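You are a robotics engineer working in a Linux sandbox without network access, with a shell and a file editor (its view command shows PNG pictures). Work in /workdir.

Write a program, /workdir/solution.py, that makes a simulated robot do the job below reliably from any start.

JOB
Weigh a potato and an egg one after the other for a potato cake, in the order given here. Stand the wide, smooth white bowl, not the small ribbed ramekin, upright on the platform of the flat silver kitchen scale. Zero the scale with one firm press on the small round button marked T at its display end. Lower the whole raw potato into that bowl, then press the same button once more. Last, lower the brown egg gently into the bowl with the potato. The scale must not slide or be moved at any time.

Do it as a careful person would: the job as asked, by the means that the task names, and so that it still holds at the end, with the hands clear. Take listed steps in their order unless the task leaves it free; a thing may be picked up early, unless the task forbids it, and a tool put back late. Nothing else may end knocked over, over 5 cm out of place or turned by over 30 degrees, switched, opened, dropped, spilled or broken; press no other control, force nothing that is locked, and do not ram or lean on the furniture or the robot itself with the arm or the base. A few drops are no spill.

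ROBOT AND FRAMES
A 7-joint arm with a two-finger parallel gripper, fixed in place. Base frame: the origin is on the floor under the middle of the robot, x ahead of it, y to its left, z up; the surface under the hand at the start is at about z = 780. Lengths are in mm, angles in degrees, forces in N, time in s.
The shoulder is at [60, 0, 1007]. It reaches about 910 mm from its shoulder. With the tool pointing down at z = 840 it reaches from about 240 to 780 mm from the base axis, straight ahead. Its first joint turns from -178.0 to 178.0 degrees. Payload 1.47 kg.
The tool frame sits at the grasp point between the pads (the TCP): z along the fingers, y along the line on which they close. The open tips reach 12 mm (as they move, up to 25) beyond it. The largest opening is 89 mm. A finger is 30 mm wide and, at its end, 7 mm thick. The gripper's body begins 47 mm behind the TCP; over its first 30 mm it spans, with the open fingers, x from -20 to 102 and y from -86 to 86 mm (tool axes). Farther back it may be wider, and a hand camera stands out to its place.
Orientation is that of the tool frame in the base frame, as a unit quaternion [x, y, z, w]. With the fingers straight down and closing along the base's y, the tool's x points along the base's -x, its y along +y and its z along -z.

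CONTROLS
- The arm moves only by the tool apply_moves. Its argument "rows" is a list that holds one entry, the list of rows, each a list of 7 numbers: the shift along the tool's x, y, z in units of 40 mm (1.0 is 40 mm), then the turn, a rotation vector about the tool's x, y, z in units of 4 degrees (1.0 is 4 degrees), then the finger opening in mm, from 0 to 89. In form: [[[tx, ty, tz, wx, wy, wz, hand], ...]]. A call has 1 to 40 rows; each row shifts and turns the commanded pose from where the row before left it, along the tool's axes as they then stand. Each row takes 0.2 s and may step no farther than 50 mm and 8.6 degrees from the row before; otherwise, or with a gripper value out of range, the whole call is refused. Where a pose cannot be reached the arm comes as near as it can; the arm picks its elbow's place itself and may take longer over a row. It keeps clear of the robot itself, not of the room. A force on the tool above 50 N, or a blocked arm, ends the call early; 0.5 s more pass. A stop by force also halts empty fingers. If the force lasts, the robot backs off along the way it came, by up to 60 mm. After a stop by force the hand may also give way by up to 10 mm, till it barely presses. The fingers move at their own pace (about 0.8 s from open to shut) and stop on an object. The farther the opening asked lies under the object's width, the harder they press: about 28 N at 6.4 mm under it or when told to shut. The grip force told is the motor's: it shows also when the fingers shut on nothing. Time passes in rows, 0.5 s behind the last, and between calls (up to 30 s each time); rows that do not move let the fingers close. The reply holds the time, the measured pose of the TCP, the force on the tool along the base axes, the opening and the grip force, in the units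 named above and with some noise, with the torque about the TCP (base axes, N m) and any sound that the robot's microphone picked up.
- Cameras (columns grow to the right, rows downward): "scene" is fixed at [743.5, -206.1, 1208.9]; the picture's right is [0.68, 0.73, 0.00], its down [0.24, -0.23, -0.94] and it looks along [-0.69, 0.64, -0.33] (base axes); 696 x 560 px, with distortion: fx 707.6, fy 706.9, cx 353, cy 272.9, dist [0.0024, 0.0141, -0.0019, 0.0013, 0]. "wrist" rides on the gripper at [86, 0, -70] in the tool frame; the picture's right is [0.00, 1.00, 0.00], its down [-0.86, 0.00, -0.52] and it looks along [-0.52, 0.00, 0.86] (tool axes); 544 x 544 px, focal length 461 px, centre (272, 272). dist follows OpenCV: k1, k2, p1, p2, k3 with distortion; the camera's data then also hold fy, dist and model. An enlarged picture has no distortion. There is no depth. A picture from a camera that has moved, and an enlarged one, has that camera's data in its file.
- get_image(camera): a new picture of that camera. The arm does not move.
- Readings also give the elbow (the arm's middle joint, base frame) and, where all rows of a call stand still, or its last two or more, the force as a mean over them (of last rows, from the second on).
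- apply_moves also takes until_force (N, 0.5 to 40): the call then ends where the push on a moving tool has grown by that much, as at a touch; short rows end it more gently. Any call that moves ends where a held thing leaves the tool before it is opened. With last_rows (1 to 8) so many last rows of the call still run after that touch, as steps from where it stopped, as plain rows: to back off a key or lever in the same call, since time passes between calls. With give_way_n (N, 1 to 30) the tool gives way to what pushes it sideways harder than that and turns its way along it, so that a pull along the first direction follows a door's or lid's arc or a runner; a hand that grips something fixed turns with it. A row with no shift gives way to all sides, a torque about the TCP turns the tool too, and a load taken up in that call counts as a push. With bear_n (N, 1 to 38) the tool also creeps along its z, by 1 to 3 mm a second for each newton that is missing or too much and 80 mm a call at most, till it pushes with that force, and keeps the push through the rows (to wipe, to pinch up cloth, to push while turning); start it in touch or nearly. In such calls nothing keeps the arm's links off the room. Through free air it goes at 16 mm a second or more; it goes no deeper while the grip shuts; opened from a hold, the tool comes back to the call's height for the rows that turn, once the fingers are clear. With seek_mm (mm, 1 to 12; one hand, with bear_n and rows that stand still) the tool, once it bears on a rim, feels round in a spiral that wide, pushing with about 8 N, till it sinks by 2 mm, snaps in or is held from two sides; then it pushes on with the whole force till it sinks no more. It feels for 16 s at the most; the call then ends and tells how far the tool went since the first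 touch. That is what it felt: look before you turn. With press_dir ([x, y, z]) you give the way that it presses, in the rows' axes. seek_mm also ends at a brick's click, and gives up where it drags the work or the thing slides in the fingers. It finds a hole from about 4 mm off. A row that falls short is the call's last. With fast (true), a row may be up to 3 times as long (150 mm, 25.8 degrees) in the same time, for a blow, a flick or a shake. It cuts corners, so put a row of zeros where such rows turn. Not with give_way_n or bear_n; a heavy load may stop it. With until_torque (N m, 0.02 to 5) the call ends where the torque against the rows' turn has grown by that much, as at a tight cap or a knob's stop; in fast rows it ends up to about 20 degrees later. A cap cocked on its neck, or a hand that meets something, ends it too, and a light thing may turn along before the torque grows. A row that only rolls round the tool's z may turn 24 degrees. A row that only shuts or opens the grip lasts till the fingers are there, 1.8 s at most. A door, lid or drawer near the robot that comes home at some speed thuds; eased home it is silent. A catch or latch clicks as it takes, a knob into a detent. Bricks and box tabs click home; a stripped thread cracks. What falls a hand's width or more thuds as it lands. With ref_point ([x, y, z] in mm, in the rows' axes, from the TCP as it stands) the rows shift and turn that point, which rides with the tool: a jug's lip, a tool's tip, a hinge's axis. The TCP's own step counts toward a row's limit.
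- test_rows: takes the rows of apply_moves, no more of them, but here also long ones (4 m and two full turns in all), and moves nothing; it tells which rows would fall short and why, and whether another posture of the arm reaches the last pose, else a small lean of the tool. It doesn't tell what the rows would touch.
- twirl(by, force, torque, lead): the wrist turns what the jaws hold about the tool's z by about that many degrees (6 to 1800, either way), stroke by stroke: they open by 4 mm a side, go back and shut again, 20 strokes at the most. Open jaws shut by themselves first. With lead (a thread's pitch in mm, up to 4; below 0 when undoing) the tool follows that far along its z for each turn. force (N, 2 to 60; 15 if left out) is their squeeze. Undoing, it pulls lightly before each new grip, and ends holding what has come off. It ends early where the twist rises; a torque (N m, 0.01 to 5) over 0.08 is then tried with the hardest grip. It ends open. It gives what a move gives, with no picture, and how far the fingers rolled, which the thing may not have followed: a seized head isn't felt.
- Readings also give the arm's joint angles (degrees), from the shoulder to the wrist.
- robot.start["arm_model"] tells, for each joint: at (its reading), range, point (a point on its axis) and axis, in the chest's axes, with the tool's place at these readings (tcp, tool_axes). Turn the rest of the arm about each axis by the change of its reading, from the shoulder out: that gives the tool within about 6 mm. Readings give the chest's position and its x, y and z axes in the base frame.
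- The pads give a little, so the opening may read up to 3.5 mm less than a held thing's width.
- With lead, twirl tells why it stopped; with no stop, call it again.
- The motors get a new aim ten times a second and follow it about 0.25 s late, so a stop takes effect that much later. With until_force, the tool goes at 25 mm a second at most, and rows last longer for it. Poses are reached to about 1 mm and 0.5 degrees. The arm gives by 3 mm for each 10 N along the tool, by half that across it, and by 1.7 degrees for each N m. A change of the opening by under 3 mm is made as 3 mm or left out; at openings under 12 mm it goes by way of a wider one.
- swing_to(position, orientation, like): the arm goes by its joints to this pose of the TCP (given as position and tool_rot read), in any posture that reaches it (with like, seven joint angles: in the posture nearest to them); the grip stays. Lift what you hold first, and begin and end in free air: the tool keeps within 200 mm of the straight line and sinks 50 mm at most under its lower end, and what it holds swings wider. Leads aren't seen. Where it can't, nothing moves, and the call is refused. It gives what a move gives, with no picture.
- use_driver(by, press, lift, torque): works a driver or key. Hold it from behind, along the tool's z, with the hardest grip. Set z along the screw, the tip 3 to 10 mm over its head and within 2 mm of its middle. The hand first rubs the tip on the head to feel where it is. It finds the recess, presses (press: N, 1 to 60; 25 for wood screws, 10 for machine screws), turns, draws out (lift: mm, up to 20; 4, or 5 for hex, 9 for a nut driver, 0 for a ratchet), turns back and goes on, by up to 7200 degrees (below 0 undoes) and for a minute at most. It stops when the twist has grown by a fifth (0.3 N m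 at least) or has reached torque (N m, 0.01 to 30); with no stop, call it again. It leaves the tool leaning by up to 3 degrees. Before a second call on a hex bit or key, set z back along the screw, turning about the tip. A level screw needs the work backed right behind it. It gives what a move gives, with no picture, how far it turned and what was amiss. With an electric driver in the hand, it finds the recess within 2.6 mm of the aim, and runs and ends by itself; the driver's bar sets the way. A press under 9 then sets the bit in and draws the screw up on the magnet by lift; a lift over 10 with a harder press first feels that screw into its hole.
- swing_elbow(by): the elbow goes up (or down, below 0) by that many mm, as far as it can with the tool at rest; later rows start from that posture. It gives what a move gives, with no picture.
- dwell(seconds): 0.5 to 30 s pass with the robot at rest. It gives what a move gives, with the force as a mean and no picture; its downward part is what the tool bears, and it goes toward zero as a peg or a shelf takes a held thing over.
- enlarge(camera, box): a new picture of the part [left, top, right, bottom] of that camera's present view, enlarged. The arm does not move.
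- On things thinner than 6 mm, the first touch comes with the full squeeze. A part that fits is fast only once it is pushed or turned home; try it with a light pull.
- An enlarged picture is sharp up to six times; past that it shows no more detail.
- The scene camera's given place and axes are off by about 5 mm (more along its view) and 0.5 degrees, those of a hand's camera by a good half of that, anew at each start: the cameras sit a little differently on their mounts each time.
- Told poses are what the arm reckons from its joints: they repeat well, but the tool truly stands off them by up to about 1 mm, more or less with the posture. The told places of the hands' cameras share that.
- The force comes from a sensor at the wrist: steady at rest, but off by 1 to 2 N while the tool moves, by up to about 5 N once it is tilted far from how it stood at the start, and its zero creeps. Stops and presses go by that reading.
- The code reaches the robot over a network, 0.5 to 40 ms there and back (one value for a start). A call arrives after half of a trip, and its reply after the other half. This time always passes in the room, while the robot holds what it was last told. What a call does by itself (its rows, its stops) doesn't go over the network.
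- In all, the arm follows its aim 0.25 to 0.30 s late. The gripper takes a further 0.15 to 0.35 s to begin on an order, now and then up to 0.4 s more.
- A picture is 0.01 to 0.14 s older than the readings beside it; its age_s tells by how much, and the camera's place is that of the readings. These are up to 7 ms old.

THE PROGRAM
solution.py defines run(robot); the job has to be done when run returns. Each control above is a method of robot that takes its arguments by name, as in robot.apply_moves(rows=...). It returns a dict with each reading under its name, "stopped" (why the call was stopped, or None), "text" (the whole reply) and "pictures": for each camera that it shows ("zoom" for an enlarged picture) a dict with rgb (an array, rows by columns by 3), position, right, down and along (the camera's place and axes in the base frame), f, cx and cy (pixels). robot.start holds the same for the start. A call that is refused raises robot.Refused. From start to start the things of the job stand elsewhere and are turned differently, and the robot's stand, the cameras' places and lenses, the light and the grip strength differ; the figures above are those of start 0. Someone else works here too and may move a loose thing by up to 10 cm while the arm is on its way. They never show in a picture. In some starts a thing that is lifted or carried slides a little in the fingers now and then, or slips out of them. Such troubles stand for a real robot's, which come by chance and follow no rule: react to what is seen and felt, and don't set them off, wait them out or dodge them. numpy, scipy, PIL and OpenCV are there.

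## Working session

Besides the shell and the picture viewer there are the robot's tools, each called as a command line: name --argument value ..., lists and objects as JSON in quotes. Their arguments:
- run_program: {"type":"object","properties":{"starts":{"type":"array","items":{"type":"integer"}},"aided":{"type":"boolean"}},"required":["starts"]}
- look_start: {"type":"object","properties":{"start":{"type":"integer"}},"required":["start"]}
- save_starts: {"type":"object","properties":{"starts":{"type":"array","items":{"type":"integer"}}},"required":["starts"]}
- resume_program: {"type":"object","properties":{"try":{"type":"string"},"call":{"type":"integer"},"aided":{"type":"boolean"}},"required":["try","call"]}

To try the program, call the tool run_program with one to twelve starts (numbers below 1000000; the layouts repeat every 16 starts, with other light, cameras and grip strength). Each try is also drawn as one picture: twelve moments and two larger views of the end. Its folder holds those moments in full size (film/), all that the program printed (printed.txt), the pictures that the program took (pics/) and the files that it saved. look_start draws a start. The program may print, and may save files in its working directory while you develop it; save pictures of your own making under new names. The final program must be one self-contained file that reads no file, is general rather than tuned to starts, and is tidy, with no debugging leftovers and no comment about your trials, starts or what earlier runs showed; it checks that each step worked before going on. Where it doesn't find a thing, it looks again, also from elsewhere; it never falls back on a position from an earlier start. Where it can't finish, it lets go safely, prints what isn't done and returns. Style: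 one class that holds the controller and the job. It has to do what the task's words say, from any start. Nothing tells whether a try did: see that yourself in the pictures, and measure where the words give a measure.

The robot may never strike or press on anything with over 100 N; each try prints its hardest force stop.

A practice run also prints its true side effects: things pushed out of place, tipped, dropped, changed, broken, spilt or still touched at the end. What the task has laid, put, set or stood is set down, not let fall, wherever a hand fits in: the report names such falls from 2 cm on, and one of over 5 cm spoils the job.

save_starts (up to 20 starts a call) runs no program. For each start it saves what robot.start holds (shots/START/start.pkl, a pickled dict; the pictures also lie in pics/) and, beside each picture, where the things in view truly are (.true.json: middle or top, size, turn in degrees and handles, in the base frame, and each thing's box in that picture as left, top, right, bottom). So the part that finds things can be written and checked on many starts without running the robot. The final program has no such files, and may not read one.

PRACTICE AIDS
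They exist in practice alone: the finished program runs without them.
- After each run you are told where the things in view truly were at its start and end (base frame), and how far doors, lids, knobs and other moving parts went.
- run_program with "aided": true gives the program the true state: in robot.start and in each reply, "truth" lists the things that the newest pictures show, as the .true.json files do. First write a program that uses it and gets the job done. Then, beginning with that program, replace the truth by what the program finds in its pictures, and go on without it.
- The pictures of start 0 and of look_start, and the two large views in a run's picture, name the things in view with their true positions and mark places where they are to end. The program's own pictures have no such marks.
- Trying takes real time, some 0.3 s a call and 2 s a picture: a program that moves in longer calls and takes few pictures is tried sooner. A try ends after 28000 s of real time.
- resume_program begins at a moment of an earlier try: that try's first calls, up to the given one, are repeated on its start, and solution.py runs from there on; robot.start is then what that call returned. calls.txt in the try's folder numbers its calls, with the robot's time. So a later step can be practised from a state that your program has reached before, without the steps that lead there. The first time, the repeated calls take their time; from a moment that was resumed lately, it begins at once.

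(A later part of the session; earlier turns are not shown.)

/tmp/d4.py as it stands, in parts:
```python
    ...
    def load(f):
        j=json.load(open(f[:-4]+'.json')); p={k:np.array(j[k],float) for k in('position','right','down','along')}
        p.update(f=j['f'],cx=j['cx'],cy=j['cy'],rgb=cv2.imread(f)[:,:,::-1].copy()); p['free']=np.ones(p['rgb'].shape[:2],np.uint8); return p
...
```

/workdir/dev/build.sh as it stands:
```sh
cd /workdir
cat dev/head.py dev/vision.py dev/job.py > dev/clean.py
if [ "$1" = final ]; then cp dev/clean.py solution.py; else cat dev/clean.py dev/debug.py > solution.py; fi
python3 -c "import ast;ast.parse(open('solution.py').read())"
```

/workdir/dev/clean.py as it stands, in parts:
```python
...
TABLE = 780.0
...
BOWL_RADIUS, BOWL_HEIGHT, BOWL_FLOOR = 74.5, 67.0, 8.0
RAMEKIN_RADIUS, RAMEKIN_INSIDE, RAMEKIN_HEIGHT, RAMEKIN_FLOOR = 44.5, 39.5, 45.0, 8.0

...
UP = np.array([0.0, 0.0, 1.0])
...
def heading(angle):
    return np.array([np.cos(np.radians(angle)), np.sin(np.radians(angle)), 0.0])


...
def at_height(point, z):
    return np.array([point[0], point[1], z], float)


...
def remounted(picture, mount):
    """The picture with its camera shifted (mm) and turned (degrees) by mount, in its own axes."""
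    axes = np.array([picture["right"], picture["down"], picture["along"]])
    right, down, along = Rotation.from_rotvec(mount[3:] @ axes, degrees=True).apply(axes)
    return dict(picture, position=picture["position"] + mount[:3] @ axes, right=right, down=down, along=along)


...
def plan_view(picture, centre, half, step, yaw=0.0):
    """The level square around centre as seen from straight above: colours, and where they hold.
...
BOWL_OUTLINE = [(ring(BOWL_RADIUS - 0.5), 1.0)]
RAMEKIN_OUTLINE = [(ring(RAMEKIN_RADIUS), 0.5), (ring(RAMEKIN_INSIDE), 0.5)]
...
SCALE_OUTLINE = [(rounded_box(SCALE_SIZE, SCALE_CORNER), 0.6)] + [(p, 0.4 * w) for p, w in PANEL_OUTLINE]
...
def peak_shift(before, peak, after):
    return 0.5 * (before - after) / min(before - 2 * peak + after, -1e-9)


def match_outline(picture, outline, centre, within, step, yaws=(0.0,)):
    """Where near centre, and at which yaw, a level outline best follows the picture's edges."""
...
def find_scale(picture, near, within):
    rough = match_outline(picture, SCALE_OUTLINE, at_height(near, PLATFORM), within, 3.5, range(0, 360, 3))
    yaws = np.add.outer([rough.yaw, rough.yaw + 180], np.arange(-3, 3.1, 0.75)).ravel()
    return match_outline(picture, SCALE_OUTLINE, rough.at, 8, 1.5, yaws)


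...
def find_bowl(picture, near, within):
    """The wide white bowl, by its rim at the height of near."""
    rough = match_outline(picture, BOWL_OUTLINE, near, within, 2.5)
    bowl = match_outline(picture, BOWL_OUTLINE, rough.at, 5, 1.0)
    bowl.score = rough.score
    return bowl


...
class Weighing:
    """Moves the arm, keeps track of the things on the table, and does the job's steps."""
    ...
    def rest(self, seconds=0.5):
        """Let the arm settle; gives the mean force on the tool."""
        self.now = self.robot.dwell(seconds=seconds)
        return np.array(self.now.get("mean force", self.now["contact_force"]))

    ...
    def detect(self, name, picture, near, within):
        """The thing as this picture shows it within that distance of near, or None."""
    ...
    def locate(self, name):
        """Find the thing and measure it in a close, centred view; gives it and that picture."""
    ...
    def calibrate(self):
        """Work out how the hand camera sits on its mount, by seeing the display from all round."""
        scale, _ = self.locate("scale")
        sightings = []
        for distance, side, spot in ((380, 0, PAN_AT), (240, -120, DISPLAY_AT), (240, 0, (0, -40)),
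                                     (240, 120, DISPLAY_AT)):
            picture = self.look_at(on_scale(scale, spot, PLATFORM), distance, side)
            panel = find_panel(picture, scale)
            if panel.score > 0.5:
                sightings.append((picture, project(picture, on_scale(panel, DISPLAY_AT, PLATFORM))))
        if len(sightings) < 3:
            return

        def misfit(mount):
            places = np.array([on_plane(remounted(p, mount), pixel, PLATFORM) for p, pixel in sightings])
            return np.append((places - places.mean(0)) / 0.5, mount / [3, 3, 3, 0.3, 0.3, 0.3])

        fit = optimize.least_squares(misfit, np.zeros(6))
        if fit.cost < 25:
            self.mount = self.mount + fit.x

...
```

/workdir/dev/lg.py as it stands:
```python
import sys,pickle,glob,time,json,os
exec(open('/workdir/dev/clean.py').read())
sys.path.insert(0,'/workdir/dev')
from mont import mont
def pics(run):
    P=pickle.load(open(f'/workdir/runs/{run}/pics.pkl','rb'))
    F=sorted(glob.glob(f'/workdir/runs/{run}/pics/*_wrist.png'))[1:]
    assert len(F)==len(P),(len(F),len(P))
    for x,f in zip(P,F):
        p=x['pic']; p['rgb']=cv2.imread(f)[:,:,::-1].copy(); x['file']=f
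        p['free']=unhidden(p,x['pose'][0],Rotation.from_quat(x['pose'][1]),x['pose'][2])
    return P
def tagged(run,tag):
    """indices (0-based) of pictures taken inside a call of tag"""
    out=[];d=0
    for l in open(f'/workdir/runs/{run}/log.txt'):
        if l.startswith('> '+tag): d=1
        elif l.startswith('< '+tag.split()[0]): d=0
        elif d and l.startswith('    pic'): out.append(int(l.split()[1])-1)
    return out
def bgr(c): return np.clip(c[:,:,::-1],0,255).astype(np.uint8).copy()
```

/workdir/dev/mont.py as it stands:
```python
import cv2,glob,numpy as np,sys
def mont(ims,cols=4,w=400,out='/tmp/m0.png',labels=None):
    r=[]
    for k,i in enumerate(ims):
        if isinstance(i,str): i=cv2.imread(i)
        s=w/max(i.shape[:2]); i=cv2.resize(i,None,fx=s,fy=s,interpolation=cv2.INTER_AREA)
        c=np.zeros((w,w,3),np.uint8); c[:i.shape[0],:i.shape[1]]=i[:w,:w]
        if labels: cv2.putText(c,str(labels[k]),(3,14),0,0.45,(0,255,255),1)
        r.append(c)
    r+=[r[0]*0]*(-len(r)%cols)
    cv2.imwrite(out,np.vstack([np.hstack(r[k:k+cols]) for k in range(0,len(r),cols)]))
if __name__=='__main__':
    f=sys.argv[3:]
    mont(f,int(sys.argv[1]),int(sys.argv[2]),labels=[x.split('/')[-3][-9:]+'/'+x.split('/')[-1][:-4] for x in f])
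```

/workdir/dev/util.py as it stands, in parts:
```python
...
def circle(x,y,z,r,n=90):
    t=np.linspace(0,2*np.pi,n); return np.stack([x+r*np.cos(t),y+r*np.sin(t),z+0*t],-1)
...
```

```bash
cd /workdir && cp /tmp/final_v1.py solution.py; python3 dev/sum.py 021; grep -n "locate (egg" -A200 runs/021_start1013/log.txt | grep -v "swing_" | cut -c1-215 | sed -n '1,110p'
```

```text
021_start1013 |bowl take:3.53 set:T d3 <click> PRESS d1 |potato take:1.58 set:T d3 <click> PRESS d1 |egg take:0.75 set:T d2
      j1 5 95 j2 -35 44 j3 -70 43 j7 151  grip 12.5/28 11.6/27 | 66.1/16 | 41.2/6 |
264:> locate (egg)
265-    #162 255s apply_m 6 [429.2, 474.6, 941.3] F [-1.1, 0.0, 1.2] T [-0.08, -0.09, -0.07] o 88.7 0.1 j [47, 10, 5, 122, -2, 17, 1] 
266-    #163 256s dwell  [427.8, 474.9, 941.5] F [-1.12, 0.22, 0.92] T [-0.09, -0.07, -0.07] o 88.7 0.0 j  
267-    pic 22
268-< detect egg {at=[451.7, 497.6, 812.0] yaw=136.44 length=49.27 width=42.73 score=0.65} err [-0.3, -0.4] dz -1 dyaw 9.4 cpu 0.8
269-< locate  ({at=[451.7, 497.6, 812.0] yaw=136.44 length=49.27 width=42.73 score=0.65}, <pic>) err [-0.3, -0.4] dz -1 dyaw 9.4 RAM {at=[437.0, 511.5, 825.0] yaw=0.00 score=0.73}[438.0, 509.0, 803.0] cpu 0.8
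270-> move_food (egg, {at=[451.7, 497.6, 812.0] yaw=136.44 length=49.27 width=42.73 score=0.65})
271-> plan_food_grasp (egg, {at=[451.7, 497.6, 812.0] yaw=136.44 length=49.27 width=42.73 score=0.65})
272-< plan_food_grasp  ([442.3, 506.6, 824.7], R(yaw 316 z [0.0, 0.0, -1.0]), 48.23, 42.73)  cpu 2.0
273-> plan_egg_place ({at=[451.7, 497.6, 812.0] yaw=136.44 length=49.27 width=42.73 score=0.65}, [442.3, 506.6, 824.7], R(yaw 316 z [0.0, 0.0, -1.0]))
274-< plan_egg_place  ([291.0, 555.4, 867.9], R(yaw 345 z [-0.39, 0.11, -0.91]))  cpu 2.2
275-> take (egg, [442.3, 506.6, 824.7], R(yaw 316 z [0.0, 0.0, -1.0]), 48.23, 38.23)
276-    #165 262s apply_m 5 [335.4, 355.5, 1080.6] F [-0.5, -0.1, 1.1] T [-0.04, -0.01, -0.02] o 48.1 0.1 j [47, -28, 5, 137, 4, 40, -3] 
278-    #167 267s apply_m 6 [438.6, 509.3, 935.8] F [-0.1, -0.5, 0.2] T [0.1, -0.03, 0.0] o 48.1 0.0 j [52, 34, 2, 74, -1, 71, -82] 
279-    #168 271s apply_m 14 [438.3, 509.5, 869.5] F [-0.1, -0.4, 0.5] T [0.07, -0.02, 0.01] o 48.1 0.0 j [52, 37, 2, 80, -2, 62, -82] 
280-    #169 272s dwell  [438.5, 509.7, 870.0] F [0.04, -0.39, 0.21] T [0.07, 0.01, 0.02] o 48.1 0.1 j  
281-    #170 273s apply_m 1 [438.7, 510.0, 869.9] F [-0.3, -0.3, 0.6] T [0.05, -0.07, 0.0] o 48.1 0.1 j [52, 38, 2, 80, -2, 62, -82] 
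282-    #171 274s dwell  [438.8, 510.2, 869.5] F [-0.26, -0.32, 0.45] T [0.05, -0.05, 0.0] o 48.1 0.0 j  
283-    #172 275s apply_m 1 [438.9, 510.4, 870.9] F [-0.2, -0.4, 0.4] T [0.07, -0.03, 0.01] o 48.1 0.0 j [52, 38, 2, 80, -2, 62, -82] 
284-    #173 276s dwell  [438.8, 510.4, 870.7] F [-0.16, -0.5, 0.32] T [0.08, -0.04, 0.01] o 48.1 0.0 j  
285-> still_there (egg, {at=[451.7, 497.6, 812.0] yaw=136.44 length=49.27 width=42.73 score=0.65})
286-    #174 277s dwell  [438.8, 510.4, 870.7] F [-0.15, -0.48, 0.32] T [0.07, -0.02, 0.01] o 48.1 0.0 j  
287-    pic 23
288-< still_there  True  cpu 0.4
289-    #176 279s dwell  [438.8, 510.4, 870.7] F [-0.15, -0.45, 0.36] T [0.07, -0.03, 0.01] o 48.1 0.1 j  
290-    #177 283s apply_m 21 [438.9, 509.5, 841.3] F [-0.3, -0.2, 0.5] T [0.04, -0.06, 0.02] o 48.1 0.1 j [52, 39, 3, 82, -2, 59, -82] 
291-    #178 286s apply_m 12 [442.4, 506.8, 825.6] F [-1.0, 0.9, 1.8] T [0.04, -0.06, 0.01] o 47.6 0.0 j [51, 40, 3, 83, -2, 57, -82] 
292-      TRUE egg [454.0, 497.0, 813.0] -55.0 39
293-      TRUE ramekin [440.0, 508.0, 803.0] -45.0 0
294-    #179 287s dwell  [442.4, 506.8, 825.6] F [-0.98, 0.83, 1.78] T [0.03, -0.06, 0.0] o 47.6 0.0 j  
295-    #180 289s apply_m 1 [442.5, 506.8, 824.2] F [-0.5, -0.17, 0.98] T [0.08, -0.05, 0.0] o 41.2 7.6 j [51, 41, 3, 83, -2, 56, -82] 
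296-      TRUE egg [453.0, 497.0, 813.0] -57.0 40
297-    #181 290s dwell  [442.6, 506.9, 824.5] F [-0.26, -0.48, 0.48] T [0.09, -0.02, 0.0] o 41.2 7.2 j  
298-      TRUE egg [453.0, 497.0, 814.0] -57.0 40
299-    #182 291s apply_m 5 [442.2, 506.6, 840.0] F [-0.3, -0.5, -0.3] T [0.09, -0.05, 0.0] o 41.2 7.3 j [51, 39, 3, 82, -2, 58, -82] 
300-      TRUE egg [452.0, 496.0, 829.0] -57.0 40
301-    #183 292s dwell  [442.2, 506.6, 839.7] F [-0.29, -0.41, -0.39] T [0.06, -0.04, 0.0] o 41.2 7.1 j  
302-< take  0.75  cpu 0.5
303-    #184 294s apply_m 6 [442.1, 506.5, 924.3] F [-0.1, -0.5, -0.2] T [0.09, -0.02, 0.01] o 41.2 6.8 j [52, 35, 1, 76, -1, 70, -83] 
304-      TRUE egg [453.0, 497.0, 914.0] -57.0 40
305-    #185 297s apply_m 12 [291.4, 555.0, 922.3] F [0.1, 0.7, -0.2] T [-0.08, -0.02, 0.03] o 41.2 7.5 j [46, 34, 17, 81, 14, 73, -108] 
306-      TRUE egg [300.0, 553.0, 907.0] -38.0 64
307-    #186 298s dwell  [291.1, 555.1, 922.3] F [-0.34, 0.5, -0.12] T [-0.05, -0.07, 0.02] o 41.2 7.4 j  
308-    #187 299s apply_m 1 [291.0, 555.9, 924.7] F [-0.3, -0.2, -0.1] T [0.03, -0.06, -0.01] o 41.2 7.4 j [46, 34, 17, 81, 14, 73, -109] 
309-      TRUE egg [300.0, 553.0, 909.0] -37.0 64
310-    #188 300s dwell  [291.0, 555.7, 924.4] F [-0.25, 0.0, -0.14] T [0.0, -0.06, 0.0] o 41.2 6.6 j  
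311-      TRUE egg [300.0, 553.0, 908.0] -37.0 64
312-    #189 301s apply_m 1 [291.2, 555.5, 923.3] F [-0.3, 0.2, -0.3] T [-0.02, -0.06, 0.01] o 41.2 7.0 j [46, 34, 17, 81, 14, 73, -108] 
313-      TRUE egg [300.0, 553.0, 907.0] -38.0 64
314-    #190 302s dwell  [291.1, 555.4, 923.3] F [-0.29, 0.25, -0.28] T [-0.03, -0.07, 0.01] o 41.2 7.3 j  
315-    #191 304s apply_m 6 [291.5, 555.2, 892.8] F [0.0, 0.5, 0.1] T [-0.07, -0.04, 0.02] o 41.2 7.0 j [46, 35, 17, 84, 14, 69, -110] 
316-      TRUE egg [300.0, 553.0, 877.0] -36.0 63
317-> set_down (867.86, 0.75)
318-    #192 305s dwell  [291.6, 555.2, 893.1] F [-0.08, 0.59, 0.1] T [-0.07, -0.04, 0.02] o 41.2 7.4 j  
319-      TRUE egg [301.0, 553.0, 877.0] -36.0 63
320-    #193 308s apply_m 33 [291.5, 555.5, 882.5] F [-0.2, 0.4, -0.1] T [-0.05, -0.05, 0.01] o 41.2 6.3 j [46, 36, 17, 84, 14, 67, -110] STOP stopped in row 14: the force on the tool changed by as much as was asked
321-      TRUE potato [248.0, 567.0, 833.0] -102.0 5
322-      TRUE egg [300.0, 553.0, 867.0] -34.0 59
323-    #194 309s dwell  [292.3, 555.1, 883.8] F [-0.79, 0.42, 0.09] T [-0.06, -0.07, 0.01] o 41.2 7.0 j  
324-      TRUE egg [301.0, 553.0, 868.0] -33.0 59
325-    #195 310s apply_m 1 [291.7, 555.0, 883.3] F [-0.3, 0.3, 0.0] T [-0.04, -0.08, 0.01] o 41.2 7.0 j [46, 36, 18, 84, 14, 67, -110] 
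326-    #196 311s dwell  [291.8, 554.9, 883.0] F [-0.42, 0.41, 0.11] T [-0.06, -0.08, 0.01] o 41.2 6.7 j  
327-      TRUE egg [301.0, 552.0, 868.0] -33.0 59
328-    #197 312s apply_m 1 [291.8, 554.9, 883.0] F [-0.6, 0.3, 0.0] T [-0.04, -0.11, 0.0] o 41.2 6.8 j [46, 36, 18, 84, 14, 67, -110] 
329-    #198 313s dwell  [291.8, 554.9, 883.1] F [-0.44, 0.39, 0.04] T [-0.05, -0.08, 0.01] o 41.2 7.3 j  
330-    #199 314s apply_m 1 [291.5, 555.3, 882.2] F [-1.1, 0.8, 1.1] T [-0.05, -0.09, 0.02] o 41.2 7.2 j [46, 36, 18, 85, 14, 67, -110] 
331-      TRUE egg [300.0, 553.0, 867.0] -33.0 59
332-    #200 315s dwell  [291.5, 555.2, 882.1] F [-1.41, 1.0, 1.05] T [-0.04, -0.06, 0.02] o 41.2 6.8 j  
333-      TRUE egg [300.0, 553.0, 867.0] -33.0 58
334-    #201 316s apply_m 1 [291.5, 555.2, 882.0] F [-1.1, 1.0, 0.9] T [-0.06, -0.08, 0.03] o 41.2 7.2 j [46, 36, 18, 85, 14, 67, -110] 
335-    #202 316s dwell  [291.5, 555.2, 882.0] F [-0.83, 0.74, 0.54] T [-0.06, -0.04, 0.02] o 41.2 6.7 j  
336-    #203 317s apply_m 1 [290.3, 555.2, 881.8] F [-0.3, 0.5, 0.0] T [-0.07, -0.08, 0.03] o 41.2 6.8 j [46, 36, 18, 85, 14, 67, -110] 
337-      TRUE egg [299.0, 553.0, 867.0] -33.0 58
338-    #204 318s dwell  [290.3, 555.3, 882.0] F [-0.21, 0.48, -0.06] T [-0.08, -0.07, 0.03] o 41.2 6.8 j  
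339-    #205 319s apply_m 1 [290.2, 555.2, 880.7] F [-0.3, 0.5, 0.1] T [-0.08, -0.07, 0.02] o 41.2 6.9 j [46, 36, 18, 85, 14, 67, -110] 
340-      TRUE egg [299.0, 553.0, 865.0] -33.0 58
341-    #206 320s dwell  [290.2, 555.2, 880.9] F [-0.22, 0.61, 0.0] T [-0.1, -0.06, 0.03] o 41.2 6.6 j  
342-      TRUE egg [299.0, 553.0, 866.0] -33.0 58
343-    #207 321s apply_m 1 [290.2, 555.2, 880.9] F [-0.3, 0.7, 0.1] T [-0.1, -0.07, 0.03] o 41.2 6.6 j [46, 36, 18, 85, 14, 67, -110] 
344-      TRUE egg [299.0, 553.0, 865.0] -33.0 58
345-    #208 322s dwell  [290.2, 555.2, 880.9] F [-0.23, 0.6, 0.01] T [-0.08, -0.06, 0.02] o 41.2 6.7 j  
346-    #209 323s apply_m 1 [290.3, 555.2, 879.3] F [-0.3, 0.2, 0.0] T [-0.04, -0.08, 0.01] o 41.2 6.5 j [46, 36, 18, 85, 14, 67, -110] 
347-      TRUE egg [299.0, 553.0, 864.0] -33.0 58
348-    #210 324s dwell  [290.3, 555.2, 879.5] F [-0.29, 0.28, 0.02] T [-0.06, -0.08, 0.01] o 41.2 6.4 j  
349-    #211 324s apply_m 1 [290.3, 555.2, 879.5] F [-0.4, 0.4, 0.1] T [-0.06, -0.08, 0.01] o 41.2 7.2 j [46, 36, 18, 85, 14, 67, -110] 
350-    #212 326s dwell  [290.3, 555.2, 879.5] F [-0.31, 0.27, 0.0] T [-0.06, -0.07, 0.02] o 41.2 6.4 j  
351-    #213 326s apply_m 1 [289.9, 555.6, 878.4] F [-0.9, 0.7, 0.1] T [-0.08, -0.09, 0.02] o 41.2 6.9 j [46, 36, 18, 85, 14, 67, -110] 
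352-      TRUE egg [299.0, 553.0, 863.0] -33.0 58
353-    #214 327s dwell  [289.9, 555.5, 878.4] F [-1.04, 0.63, 0.13] T [-0.04, -0.09, 0.01] o 41.2 6.6 j  
354-    #215 328s apply_m 1 [289.9, 555.5, 878.4] F [-1.3, 0.6, 0.1] T [-0.05, -0.08, 0.01] o 41.2 6.7 j [46, 36, 18, 85, 14, 67, -110] 
355-    #216 329s dwell  [290.0, 555.5, 878.4] F [-1.37, 0.61, 0.12] T [-0.06, -0.09, 0.02] o 41.2 6.5 j  
356-    #217 330s apply_m 1 [290.0, 555.5, 878.4] F [-1.4, 0.5, 0.1] T [-0.04, -0.09, 0.01] o 41.2 7.0 j [46, 36, 18, 85, 14, 67, -110] 
357-    #218 331s dwell  [290.0, 555.5, 878.4] F [-1.39, 0.55, 0.11] T [-0.03, -0.08, 0.0] o 41.2 6.6 j  
358-    #219 332s apply_m 1 [289.0, 555.4, 878.2] F [-0.1, 0.5, 0.0] T [-0.08, -0.05, 0.03] o 41.2 6.5 j [46, 36, 18, 85, 14, 67, -110] 
359-      TRUE egg [298.0, 553.0, 863.0] -33.0 58
360-    #220 333s dwell  [289.0, 555.5, 878.3] F [-0.17, 0.37, -0.01] T [-0.06, -0.05, 0.02] o 41.2 7.2 j  
361-    #221 334s apply_m 1 [288.9, 555.5, 878.2] F [-0.1, 0.4, -0.1] T [-0.06, -0.04, 0.02] o 41.2 6.9 j [46, 36, 18, 85, 14, 67, -110] 
362-    #222 335s dwell  [289.0, 555.5, 878.3] F [-0.19, 0.36, 0.01] T [-0.06, -0.06, 0.02] o 41.2 6.4 j  
363-    #223 335s apply_m 1 [288.9, 555.6, 877.0] F [-0.4, 0.1, -0.1] T [-0.02, -0.1, 0.0] o 41.2 6.8 j [46, 36, 18, 85, 14, 66, -110] 
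364-      TRUE egg [298.0, 553.0, 862.0] -33.0 58
365-    #224 336s dwell  [288.9, 555.7, 877.2] F [-0.39, 0.19, -0.1] T [-0.03, -0.11, -0.01] o 41.2 7.3 j  
366-    #225 337s apply_m 1 [289.0, 554.5, 876.7] F [-0.1, 0.4, -0.1] T [-0.07, -0.05, 0.02] o 41.2 7.0 j [46, 36, 18, 86, 14, 66, -110] 
367-      TRUE egg [298.0, 552.0, 862.0] -33.0 58
368-    #226 338s dwell  [289.0, 554.6, 876.8] F [-0.12, 0.31, -0.06] T [-0.05, -0.05, 0.02] o 41.2 7.0 j  
369-    #227 339s apply_m 1 [288.9, 554.6, 876.8] F [-0.2, 0.4, 0.0] T [-0.06, -0.06, 0.02] o 41.2 6.6 j [46, 36, 18, 86, 14, 66, -110] 
370-    #228 340s dwell  [288.9, 554.6, 876.8] F [-0.13, 0.32, -0.08] T [-0.05, -0.05, 0.01] o 41.2 6.7 j  
371-    #229 341s apply_m 1 [288.7, 554.6, 875.6] F [0.1, 0.4, -0.1] T [-0.06, -0.03, 0.03] o 41.2 7.2 j [46, 36, 18, 86, 14, 66, -110] 
372-      TRUE egg [298.0, 552.0, 860.0] -33.0 58
373-    #230 342s dwell  [288.8, 554.7, 875.8] F [-0.02, 0.3, -0.2] T [-0.04, -0.04, 0.02] o 41.2 7.1 j  
374-      TRUE egg [298.0, 552.0, 861.0] -33.0 58
```

```bash
cd /workdir && python3 - <<'E'
import glob,re,numpy as np
R=[]
for f in sorted(glob.glob('/workdir/runs/0[012][0-9]_*/log.txt')):
    run=f.split('/')[-2]
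    if run[:3] not in ('010','011','016','017','018','021'): continue
    L=open(f).read().split('\n')
    for i,l in enumerate(L):
        m=re.search(r'< locate  \(\{at=(\[[^\]]*\]) yaw=([-\d.]+) length=([\d.]+) width=([\d.]+).*err (\[[^\]]*\]).*dyaw ([-\d.]+) RAM \{at=(\[[^\]]*\]) yaw=0.00 score=([\d.]+)\}(\[[^\]]*\])',l)
        if m:
            e=np.array(eval(m[5])); r=np.array(eval(m[7]))[:2]-np.array(eval(m[9]))[:2]
            j=next(k for k in range(i,len(L)) if L[k].startswith('< take'))
            F=[eval(x) for x in re.findall(r' F (\[[^\]]*\])','\n'.join(L[i:j]))][-9:-3]
            F=np.array(F); dF=np.linalg.norm(F-F[0],axis=1).max()
            R.append([*e,*r,float(m[6]),float(m[4]),dF]); print(run,'egg',e,'ram',r.round(1),'rel',(r-e).round(1),'sc',m[8],'dyaw',m[6],'w',m[4],'dF',round(dF,1))
            break
R=np.array(R); print(R.mean(0).round(2),R.std(0).round(2),(R[:,2:4]-R[:,:2]).std(0).round(2))
E
```

```text
010_start1 egg [-1.3 -0. ] ram [ 0.3 -0.3] rel [ 1.6 -0.3] sc 0.90 dyaw 13.9 w 41.94 dF 2.5
010_start10 egg [-1.   1.4] ram [0.  1.4] rel [ 1. -0.] sc 0.85 dyaw 10.1 w 41.60 dF 0.6
010_start11 egg [-0.   0.4] ram [1.4 0. ] rel [ 1.4 -0.4] sc 0.88 dyaw 10.2 w 40.09 dF 0.4
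010_start12 egg [-1.5  0.7] ram [-0.3  0.5] rel [ 1.2 -0.2] sc 0.88 dyaw 11.5 w 40.19 dF 0.2
010_start13 egg [-0.8 -0.1] ram [-1.4  1. ] rel [-0.6  1.1] sc 0.79 dyaw 10.9 w 40.89 dF 0.3
010_start14 egg [-1.   0.9] ram [ 0.7 -0.8] rel [ 1.7 -1.7] sc 0.86 dyaw 14.2 w 39.64 dF 0.4
010_start15 egg [-1.7  1.2] ram [-0.1  0.2] rel [ 1.6 -1. ] sc 0.92 dyaw 10.4 w 39.72 dF 0.4
010_start7 egg [-0.9  0.5] ram [0.5 0.1] rel [ 1.4 -0.4] sc 0.87 dyaw 14.9 w 40.10 dF 0.6
011_start100 egg [-0.4 -0.4] ram [ 2.  -2.7] rel [ 2.4 -2.3] sc 0.75 dyaw 10.3 w 41.14 dF 1.0
011_start101 egg [-0.7  0.3] ram [ 0.9 -0.3] rel [ 1.6 -0.6] sc 0.85 dyaw 11.1 w 41.13 dF 0.5
011_start102 egg [-0.7  1.1] ram [ 0.3 -0.2] rel [ 1.  -1.3] sc 0.80 dyaw 9.1 w 40.85 dF 0.3
011_start103 egg [-1.8  0.2] ram [-1.6  2.1] rel [0.2 1.9] sc 0.75 dyaw 8.4 w 41.53 dF 0.3
011_start104 egg [-0.3  0.1] ram [-0.4  1.6] rel [-0.1  1.5] sc 0.80 dyaw 12.1 w 40.40 dF 0.5
011_start105 egg [ 0.3 -0.8] ram [ 0.8 -1. ] rel [ 0.5 -0.2] sc 0.92 dyaw 10.6 w 40.68 dF 0.2
011_start106 egg [-2.  -1.2] ram [-1.1 -1.2] rel [0.9 0. ] sc 0.91 dyaw 10.7 w 41.60 dF 0.2
011_start107 egg [-0.8  1.3] ram [0.4 2.2] rel [1.2 0.9] sc 0.82 dyaw 12.0 w 40.52 dF 0.4
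011_start108 egg [-0.5  0.8] ram [0.8 0.5] rel [ 1.3 -0.3] sc 0.84 dyaw 12.6 w 41.01 dF 0.3
011_start109 egg [-1.4  0.6] ram [-0.7  1.8] rel [0.7 1.2] sc 0.78 dyaw 11.6 w 40.61 dF 0.8
011_start110 egg [-1.9  0.3] ram [-1.1  1.5] rel [0.8 1.2] sc 0.77 dyaw 13.8 w 41.50 dF 1.1
011_start111 egg [-1.   0.6] ram [0.4 0.4] rel [ 1.4 -0.2] sc 0.82 dyaw 12.8 w 40.58 dF 0.4
016_start103 egg [-1.7  0.2] ram [0. 2.] rel [1.7 1.8] sc 0.73 dyaw 7.9 w 42.11 dF 0.7
016_start200 egg [-1.2 -0.5] ram [-0.9 -0.6] rel [ 0.3 -0.1] sc 0.88 dyaw 12.6 w 39.56 dF 0.6
016_start201 egg [-1.3 -0.2] ram [ 0.  -0.6] rel [ 1.3 -0.4] sc 0.95 dyaw 13.3 w 40.21 dF 0.5
016_start202 egg [-1.4 -0.4] ram [-0.3 -0.7] rel [ 1.1 -0.3] sc 0.89 dyaw 10.5 w 41.37 dF 0.4
016_start203 egg [-1.4  0.4] ram [-0.2 -1. ] rel [ 1.2 -1.4] sc 0.92 dyaw 10.3 w 40.92 dF 0.3
016_start204 egg [-0.3  0.4] ram [1.4 0. ] rel [ 1.7 -0.4] sc 0.89 dyaw 10.1 w 40.18 dF 0.3
016_start205 egg [-0.4  1.2] ram [-0.9  3. ] rel [-0.5  1.8] sc 0.79 dyaw 9.8 w 41.28 dF 0.4
016_start206 egg [0.2 0.6] ram [0.6 1.7] rel [0.4 1.1] sc 0.78 dyaw 11.6 w 39.78 dF 0.6
016_start207 egg [-1.2 -1.6] ram [-0.1 -2.9] rel [ 1.1 -1.3] sc 0.91 dyaw 10.2 w 41.24 dF 0.4
016_start208 egg [-1.5 -1.1] ram [-0.2 -1.4] rel [ 1.3 -0.3] sc 0.84 dyaw 12.0 w 41.25 dF 0.3
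016_start209 egg [-2.1 -1.1] ram [-0.5 -1. ] rel [1.6 0.1] sc 0.94 dyaw 14.3 w 39.38 dF 0.2
016_start210 egg [-0.7  0.5] ram [0.5 0. ] rel [ 1.2 -0.5] sc 0.83 dyaw 10.8 w 41.43 dF 1.6
017_start220 egg [-0.5 -0.4] ram [ 1.1 -0.4] rel [1.6 0. ] sc 0.93 dyaw 12.5 w 39.91 dF 0.7
017_start221 egg [-0.5 -0.4] ram [-0.3 -1. ] rel [ 0.2 -0.6] sc 0.90 dyaw 12.7 w 40.71 dF 0.3
017_start222 egg [ 0.2 -0.1] ram [ 1.4 -0.6] rel [ 1.2 -0.5] sc 0.89 dyaw 13.6 w 40.98 dF 1.0
017_start223 egg [-1.4  0.4] ram [-0.3 -1. ] rel [ 1.1 -1.4] sc 0.90 dyaw 10.9 w 40.68 dF 0.2
017_start224 egg [-0.9 -0.2] ram [0.7 1.1] rel [1.6 1.3] sc 0.80 dyaw 13.0 w 41.82 dF 0.6
017_start225 egg [-2.6  1.6] ram [-1.1  0.9] rel [ 1.5 -0.7] sc 0.88 dyaw 12.2 w 39.58 dF 0.3
017_start226 egg [-2.4  1. ] ram [-1.2  0.6] rel [ 1.2 -0.4] sc 0.93 dyaw 10.9 w 41.01 dF 0.7
017_start227 egg [-1.3 -0. ] ram [-0.9 -0.2] rel [ 0.4 -0.2] sc 0.94 dyaw 10.9 w 40.37 dF 0.6
018_start228 egg [ 0.  -0.9] ram [0.7 1.1] rel [0.7 2. ] sc 0.79 dyaw 10.1 w 41.81 dF 1.6
018_start229 egg [-1.4 -0.6] ram [-1.5  1.2] rel [-0.1  1.8] sc 0.84 dyaw 11.1 w 40.90 dF 0.3
018_start230 egg [-0.   1.2] ram [ 1.  -0.4] rel [ 1.  -1.6] sc 0.87 dyaw 12.3 w 41.83 dF 1.9
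018_start231 egg [-1.5  1. ] ram [ 0.8 -1.3] rel [ 2.3 -2.3] sc 0.78 dyaw 6.4 w 42.52 dF 2.7
018_start232 egg [-2.1 -1.1] ram [-0.8 -1.4] rel [ 1.3 -0.3] sc 0.90 dyaw 13.4 w 40.50 dF 1.4
018_start233 egg [-1.7 -0.4] ram [-1.2  1.3] rel [0.5 1.7] sc 0.78 dyaw 10.4 w 41.11 dF 0.6
018_start234 egg [-1.2 -0.2] ram [-0.2 -0.4] rel [ 1.  -0.2] sc 0.90 dyaw 9.8 w 42.06 dF 0.9
018_start235 egg [-0.7 -0.2] ram [ 0.4 -1.1] rel [ 1.1 -0.9] sc 0.87 dyaw 10.8 w 41.19 dF 0.6
021_start1013 egg [-0.3 -0.4] ram [-1.   2.5] rel [-0.7  2.9] sc 0.73 dyaw 9.4 w 42.73 dF 2.2
[-1.030e+00  1.300e-01 -2.000e-02  1.300e-01  1.133e+01  4.090e+01
  7.000e-01] [0.7  0.76 0.86 1.29 1.71 0.79 0.59] [0.67 1.17]
```

```bash
cd /workdir && cat > /tmp/d6.py <<'E'
exec(open('/workdir/dev/lg.py').read())
ims=[]
for run in ['021_start1013','011_start103','016_start200','016_start204','016_start207','016_start209']:
    P=pics(run); i=tagged(run,'locate (egg')[-1]; x=P[i]; p=x['pic']
    tr=np.array(x['truth']['ramekin']['centre'],float); c=at_height(tr,TABLE+RAMEKIN_HEIGHT)
    ram=match_outline(p,RAMEKIN_OUTLINE,c,90,0.8)
    st=0.25; col,v=plan_view(p,c,55,st); im=bgr(col); m=len(im)//2
    for r in (RAMEKIN_RADIUS,RAMEKIN_INSIDE):
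        for a in range(0,360,6):
            q=(ram.at-c+r*heading(a))/st+m; cv2.circle(im,(int(round(q[0])),int(round(q[1]))),1,(0,0,255),-1)
    cv2.drawMarker(im,(m,m),(0,255,0),0,10); q=(p['position']-c)/st+m; cv2.drawMarker(im,(int(q[0]),int(q[1])),(255,0,0),1,10)
    ims.append(im[::-1])
cv2.imwrite('/tmp/m0.png',np.vstack([np.hstack(ims[:3]),np.hstack(ims[3:])]))
E
python3 /tmp/d6.py
```

```text
(no output)
```

View /tmp/m0.png

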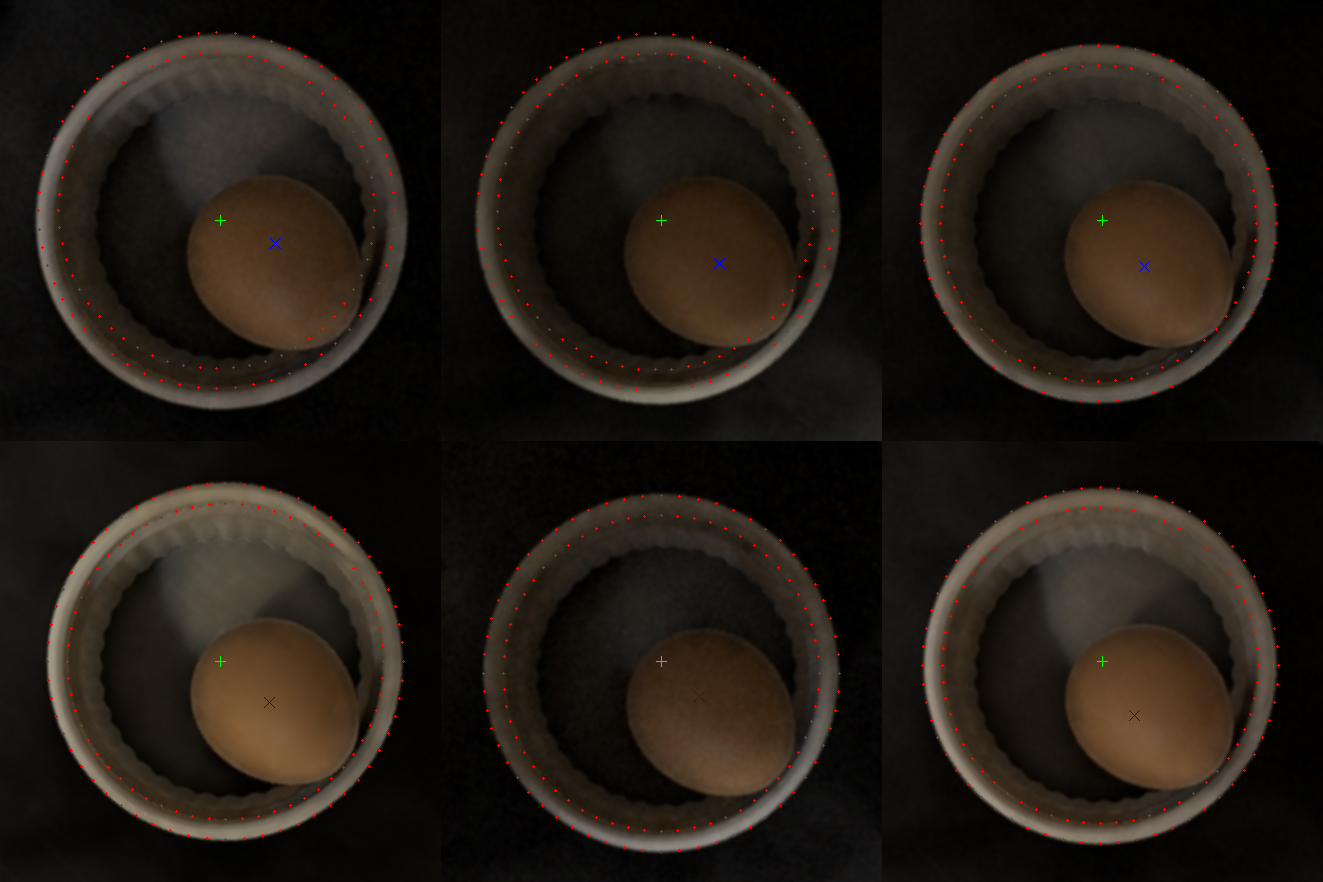

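```bash
cd /workdir && cat > /tmp/d7.py <<'E'
exec(open('/workdir/dev/lg.py').read())
import re
def best_dz(p,outline,c,step,yaws=(0.0,),rng=np.arange(-20,20.1,2)):
    S=[match_outline(p,outline,c+dz*UP,6,step,yaws).score for dz in rng]
    k=int(np.argmax(S)); 
    return rng[k]+(2*peak_shift(*S[k-1:k+2]) if 0<k<len(S)-1 else 0),S[k]
for d in sorted(glob.glob('runs/016_*')+glob.glob('runs/021_*')+glob.glob('runs/018_*')):
    run=d.split('/')[-1]; P=pics(run); t=open(d+'/log.txt').read()
    mount=np.array(re.search(r'< calibrate  None \[([^\]]*)\]',t)[1].split(),float)
    out=[]
    def raw(x):
        j=json.load(open(x['file'][:-4]+'.json')); return dict(x['pic'],**{k:np.array(j[k],float) for k in('position','right','down','along')})
    x=P[tagged(run,'locate (egg')[0]]; c=at_height(x['things']['ramekin'].at if 'ramekin' in x['things'] else x['truth']['ramekin']['centre'],825)
    out.append(('ram',raw(x)['position'][2]-825,*best_dz(raw(x),RAMEKIN_OUTLINE,c,0.8)))
    x=P[tagged(run,'locate (bowl')[0]]; c=at_height(x['things']['bowl'].at,847); c=find_bowl(raw(x),c,100).at
    out.append(('bowl',raw(x)['position'][2]-847,*best_dz(raw(x),BOWL_OUTLINE,c,1.0)))
    x=P[tagged(run,'locate (scale')[0]]; s=find_scale(raw(x),x['things']['scale'].at,30)
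    out.append(('scale',raw(x)['position'][2]-798,*best_dz(raw(x),SCALE_OUTLINE,s.at,1.5,(s.yaw,))))
    print(run,'f',x['pic']['f'],'mount z',mount[2],' '.join(f'{n} d={a:.0f} dz={b:.1f} ({s:.2f})' for n,a,b,s in out))
E
python3 /tmp/d7.py
```

```text
016_start103 f 461.0 mount z 3.39 ram d=224 dz=10.5 (0.91) bowl d=330 dz=0.2 (0.93) scale d=380 dz=3.0 (0.90)
016_start200 f 461.0 mount z -0.37 ram d=224 dz=2.3 (0.93) bowl d=329 dz=-4.9 (0.95) scale d=380 dz=-2.7 (0.97)
016_start201 f 461.0 mount z -3.23 ram d=221 dz=-3.1 (0.94) bowl d=330 dz=-7.1 (0.95) scale d=379 dz=-7.6 (0.92)
016_start202 f 461.0 mount z -0.16 ram d=222 dz=3.9 (0.95) bowl d=331 dz=-5.0 (0.95) scale d=381 dz=-0.5 (0.90)
016_start203 f 461.0 mount z -1.17 ram d=222 dz=1.2 (0.94) bowl d=330 dz=-9.2 (0.95) scale d=380 dz=-3.7 (0.97)
016_start204 f 461.0 mount z -0.32 ram d=223 dz=3.0 (0.93) bowl d=330 dz=-7.6 (0.92) scale d=380 dz=-2.7 (0.94)
016_start205 f 461.0 mount z 2.08 ram d=222 dz=9.8 (0.95) bowl d=329 dz=-1.2 (0.93) scale d=380 dz=1.0 (0.97)
016_start206 f 461.0 mount z -0.21 ram d=222 dz=7.2 (0.95) bowl d=330 dz=1.4 (0.95) scale d=380 dz=1.9 (0.77)
016_start207 f 461.0 mount z 1.64 ram d=221 dz=3.1 (0.91) bowl d=329 dz=-5.1 (0.95) scale d=380 dz=-0.7 (0.96)
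016_start208 f 461.0 mount z 0.77 ram d=222 dz=6.4 (0.95) bowl d=331 dz=-1.5 (0.95) scale d=379 dz=0.1 (0.92)
016_start209 f 461.0 mount z 0.18 ram d=223 dz=1.9 (0.95) bowl d=330 dz=-6.0 (0.95) scale d=380 dz=-3.9 (0.95)
016_start210 f 461.0 mount z 0.06 ram d=223 dz=5.3 (0.94) bowl d=329 dz=-1.7 (0.95) scale d=379 dz=-0.4 (0.97)
018_start228 f 461.0 mount z 0.0 ram d=222 dz=6.6 (0.94) bowl d=330 dz=-2.0 (0.92) scale d=381 dz=-0.5 (0.92)
018_start229 f 461.0 mount z 1.63 ram d=221 dz=9.4 (0.94) bowl d=329 dz=-2.5 (0.92) scale d=380 dz=1.8 (0.95)
018_start230 f 461.0 mount z -0.96 ram d=222 dz=3.8 (0.94) bowl d=330 dz=-5.7 (0.94) scale d=380 dz=-1.6 (0.94)
018_start231 f 461.0 mount z 1.78 ram d=222 dz=12.9 (0.92) bowl d=329 dz=2.8 (0.92) scale d=380 dz=4.6 (0.96)
018_start232 f 461.0 mount z -0.16 ram d=221 dz=3.4 (0.95) bowl d=331 dz=-3.7 (0.95) scale d=379 dz=-0.9 (0.97)
018_start233 f 461.0 mount z 0.44 ram d=222 dz=7.7 (0.94) bowl d=330 dz=2.6 (0.96) scale d=380 dz=1.0 (0.97)
018_start234 f 461.0 mount z -1.74 ram d=221 dz=2.7 (0.96) bowl d=329 dz=-6.5 (0.95) scale d=380 dz=-1.7 (0.90)
018_start235 f 461.0 mount z 0.88 ram d=222 dz=6.9 (0.95) bowl d=331 dz=-3.3 (0.94) scale d=380 dz=-0.7 (0.96)
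021_start1013 f 461.0 mount z 2.18 ram d=221 dz=-20.0 (0.00) bowl d=329 dz=3.7 (0.91) scale d=380 dz=9.4 (0.96)
```

```bash
cd /workdir && grep -n "RAMEKIN_RADIUS\|RAMEKIN_INSIDE" dev/*.py | grep -v clean && cp dev/job.py /tmp/job_v1.py && cp dev/head.py /tmp/head_v1.py && python3 - <<'E'
def sub(f,a,b):
    s=open(f).read(); assert s.count(a)==1,(f,a,s.count(a)); open(f,'w').write(s.replace(a,b))
J='dev/job.py'
sub(J,'''        """Work out how the hand camera sits on its mount, by seeing the display from all round."""
        scale, _ = self.locate("scale")
        sightings = []
''','''        """Work out how the hand camera sits on its mount.

        How large the scale looks tells its place along the view; the display seen from all round, the rest.
        """
        scale, overhead = self.locate("scale")
        self.mount[2] += max(range(-14, 15), key=lambda nearer: match_outline(
            overhead, SCALE_OUTLINE, scale.at - nearer * overhead["along"], 6, 1.5, [scale.yaw]).score)
        sightings = []
''')
sub(J,'mount / [3, 3, 3, 0.3, 0.3, 0.3]','mount / [3, 3, 1, 0.3, 0.3, 0.3]')
sub('dev/head.py','= 44.5, 39.5, 45.0, 8.0','= 45.7, 40.5, 45.0, 8.0')
E
cat dev/head.py dev/vision.py dev/job.py > dev/clean.py
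cat > /tmp/d8.py <<'E'
exec(open('/workdir/dev/lg.py').read())
import re
R=[]
for d in sorted(glob.glob('runs/01[0168]_*')+glob.glob('runs/021_*')):
    run=d.split('/')[-1]; P=pics(run)
    def raw(x):
        j=json.load(open(x['file'][:-4]+'.json')); return dict(x['pic'],**{k:np.array(j[k],float) for k in('position','right','down','along')})
    idx=tagged(run,'calibrate')[-5:]; it=iter(idx[1:])
    w=Weighing(SimpleNamespace(start={'position':[400,300,1000]}))
    p0=raw(P[idx[0]]); sc=find_scale(p0,P[idx[0]]['things']['scale'].at,130)
    w.locate=lambda n:(sc,p0); w.look_at=lambda *a:remounted(raw(P[next(it)]),w.mount)
    w.calibrate(); w.things['scale']=sc
    i=tagged(run,'locate (egg')[0]; x=P[i]; T=P[i+1]['truth']; p=remounted(raw(x),w.mount)
    if 'ramekin' in x['things']: w.things['ramekin']=x['things']['ramekin']
    e=w.detect('egg',p,np.array(T['egg']['centre'],float)+[3,3,0],130); r=w.things['ramekin']
    ee=e.at[:2]-T['egg']['centre'][:2]; er=r.at[:2]-T['ramekin']['centre'][:2]
    x=P[tagged(run,'locate (bowl')[0]]; b=w.detect('bowl',remounted(raw(x),w.mount),x['things']['bowl'].at,130)
    R.append([*ee,*er,e.width,r.score,b.score,w.mount[2]])
    if run in('021_start1013','011_start103','016_start103','018_start231','011_start100','016_start207'): print(run,np.round(R[-1],2))
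R=np.array(R); np.set_printoptions(suppress=True)
print(len(R),'egg xy, ram xy, width, ram score, bowl score, mount z')
print('mean',R.mean(0).round(2)); print('std ',R.std(0).round(2)); print('min ',R.min(0).round(2)); print('max ',R.max(0).round(2)); print('rel std',(R[:,2:4]-R[:,:2]).std(0).round(2))
E
python3 /tmp/d8.py
```

```text
dev/head.py:22:RAMEKIN_RADIUS, RAMEKIN_INSIDE, RAMEKIN_HEIGHT, RAMEKIN_FLOOR = 44.5, 39.5, 45.0, 8.0
dev/vision.py:181:RAMEKIN_OUTLINE = [(ring(RAMEKIN_RADIUS), 0.5), (ring(RAMEKIN_INSIDE), 0.5)]Traceback (most recent call last):
  File "/tmp/d8.py", line 17, in <module>
    x=P[tagged(run,'locate (bowl')[0]]; b=w.detect('bowl',remounted(raw(x),w.mount),x['things']['bowl'].at,130)
                                                                                    ~~~~~~~~~~~^^^^^^^^
KeyError: 'bowl'
```

```bash
cd /workdir && sed -i "s/x\['things'\]\['bowl'\].at,130)/on_plane(x['pic'],(272,272),847),130) or SimpleNamespace(score=0)/" /tmp/d8.py && python3 /tmp/d8.py
```

```text
011_start100 [-0.47 -0.38  0.59 -0.17 40.76  0.92  0.87  4.04]
011_start103 [-1.6   0.32 -0.67  0.09 42.17  0.91  0.9   3.18]
016_start103 [-1.72  0.33 -0.79  0.15 42.08  0.89  0.89  3.37]
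016_start207 [-0.97 -1.71 -0.12 -2.96 41.66  0.89  0.88 -0.72]
018_start231 [-2.33  0.61 -0.63  0.94 42.84  0.88  0.9   4.99]
021_start1013 [-1.13 -0.48  0.14 -0.39 40.2   0.93  0.86  8.89]
41 egg xy, ram xy, width, ram score, bowl score, mount z
mean [-0.97  0.14 -0.01 -0.3  41.03  0.93  0.81 -0.17]
std  [0.67 0.78 0.62 0.77 0.72 0.02 0.27 2.95]
min  [-2.33 -1.71 -1.05 -2.96 39.56  0.88  0.   -7.12]
max  [ 0.43  1.36  1.35  1.27 42.84  0.96  0.95  8.89]
rel std [0.43 0.53]
```

```bash
cd /workdir && bash dev/build.sh
```

```text
(no output)
```

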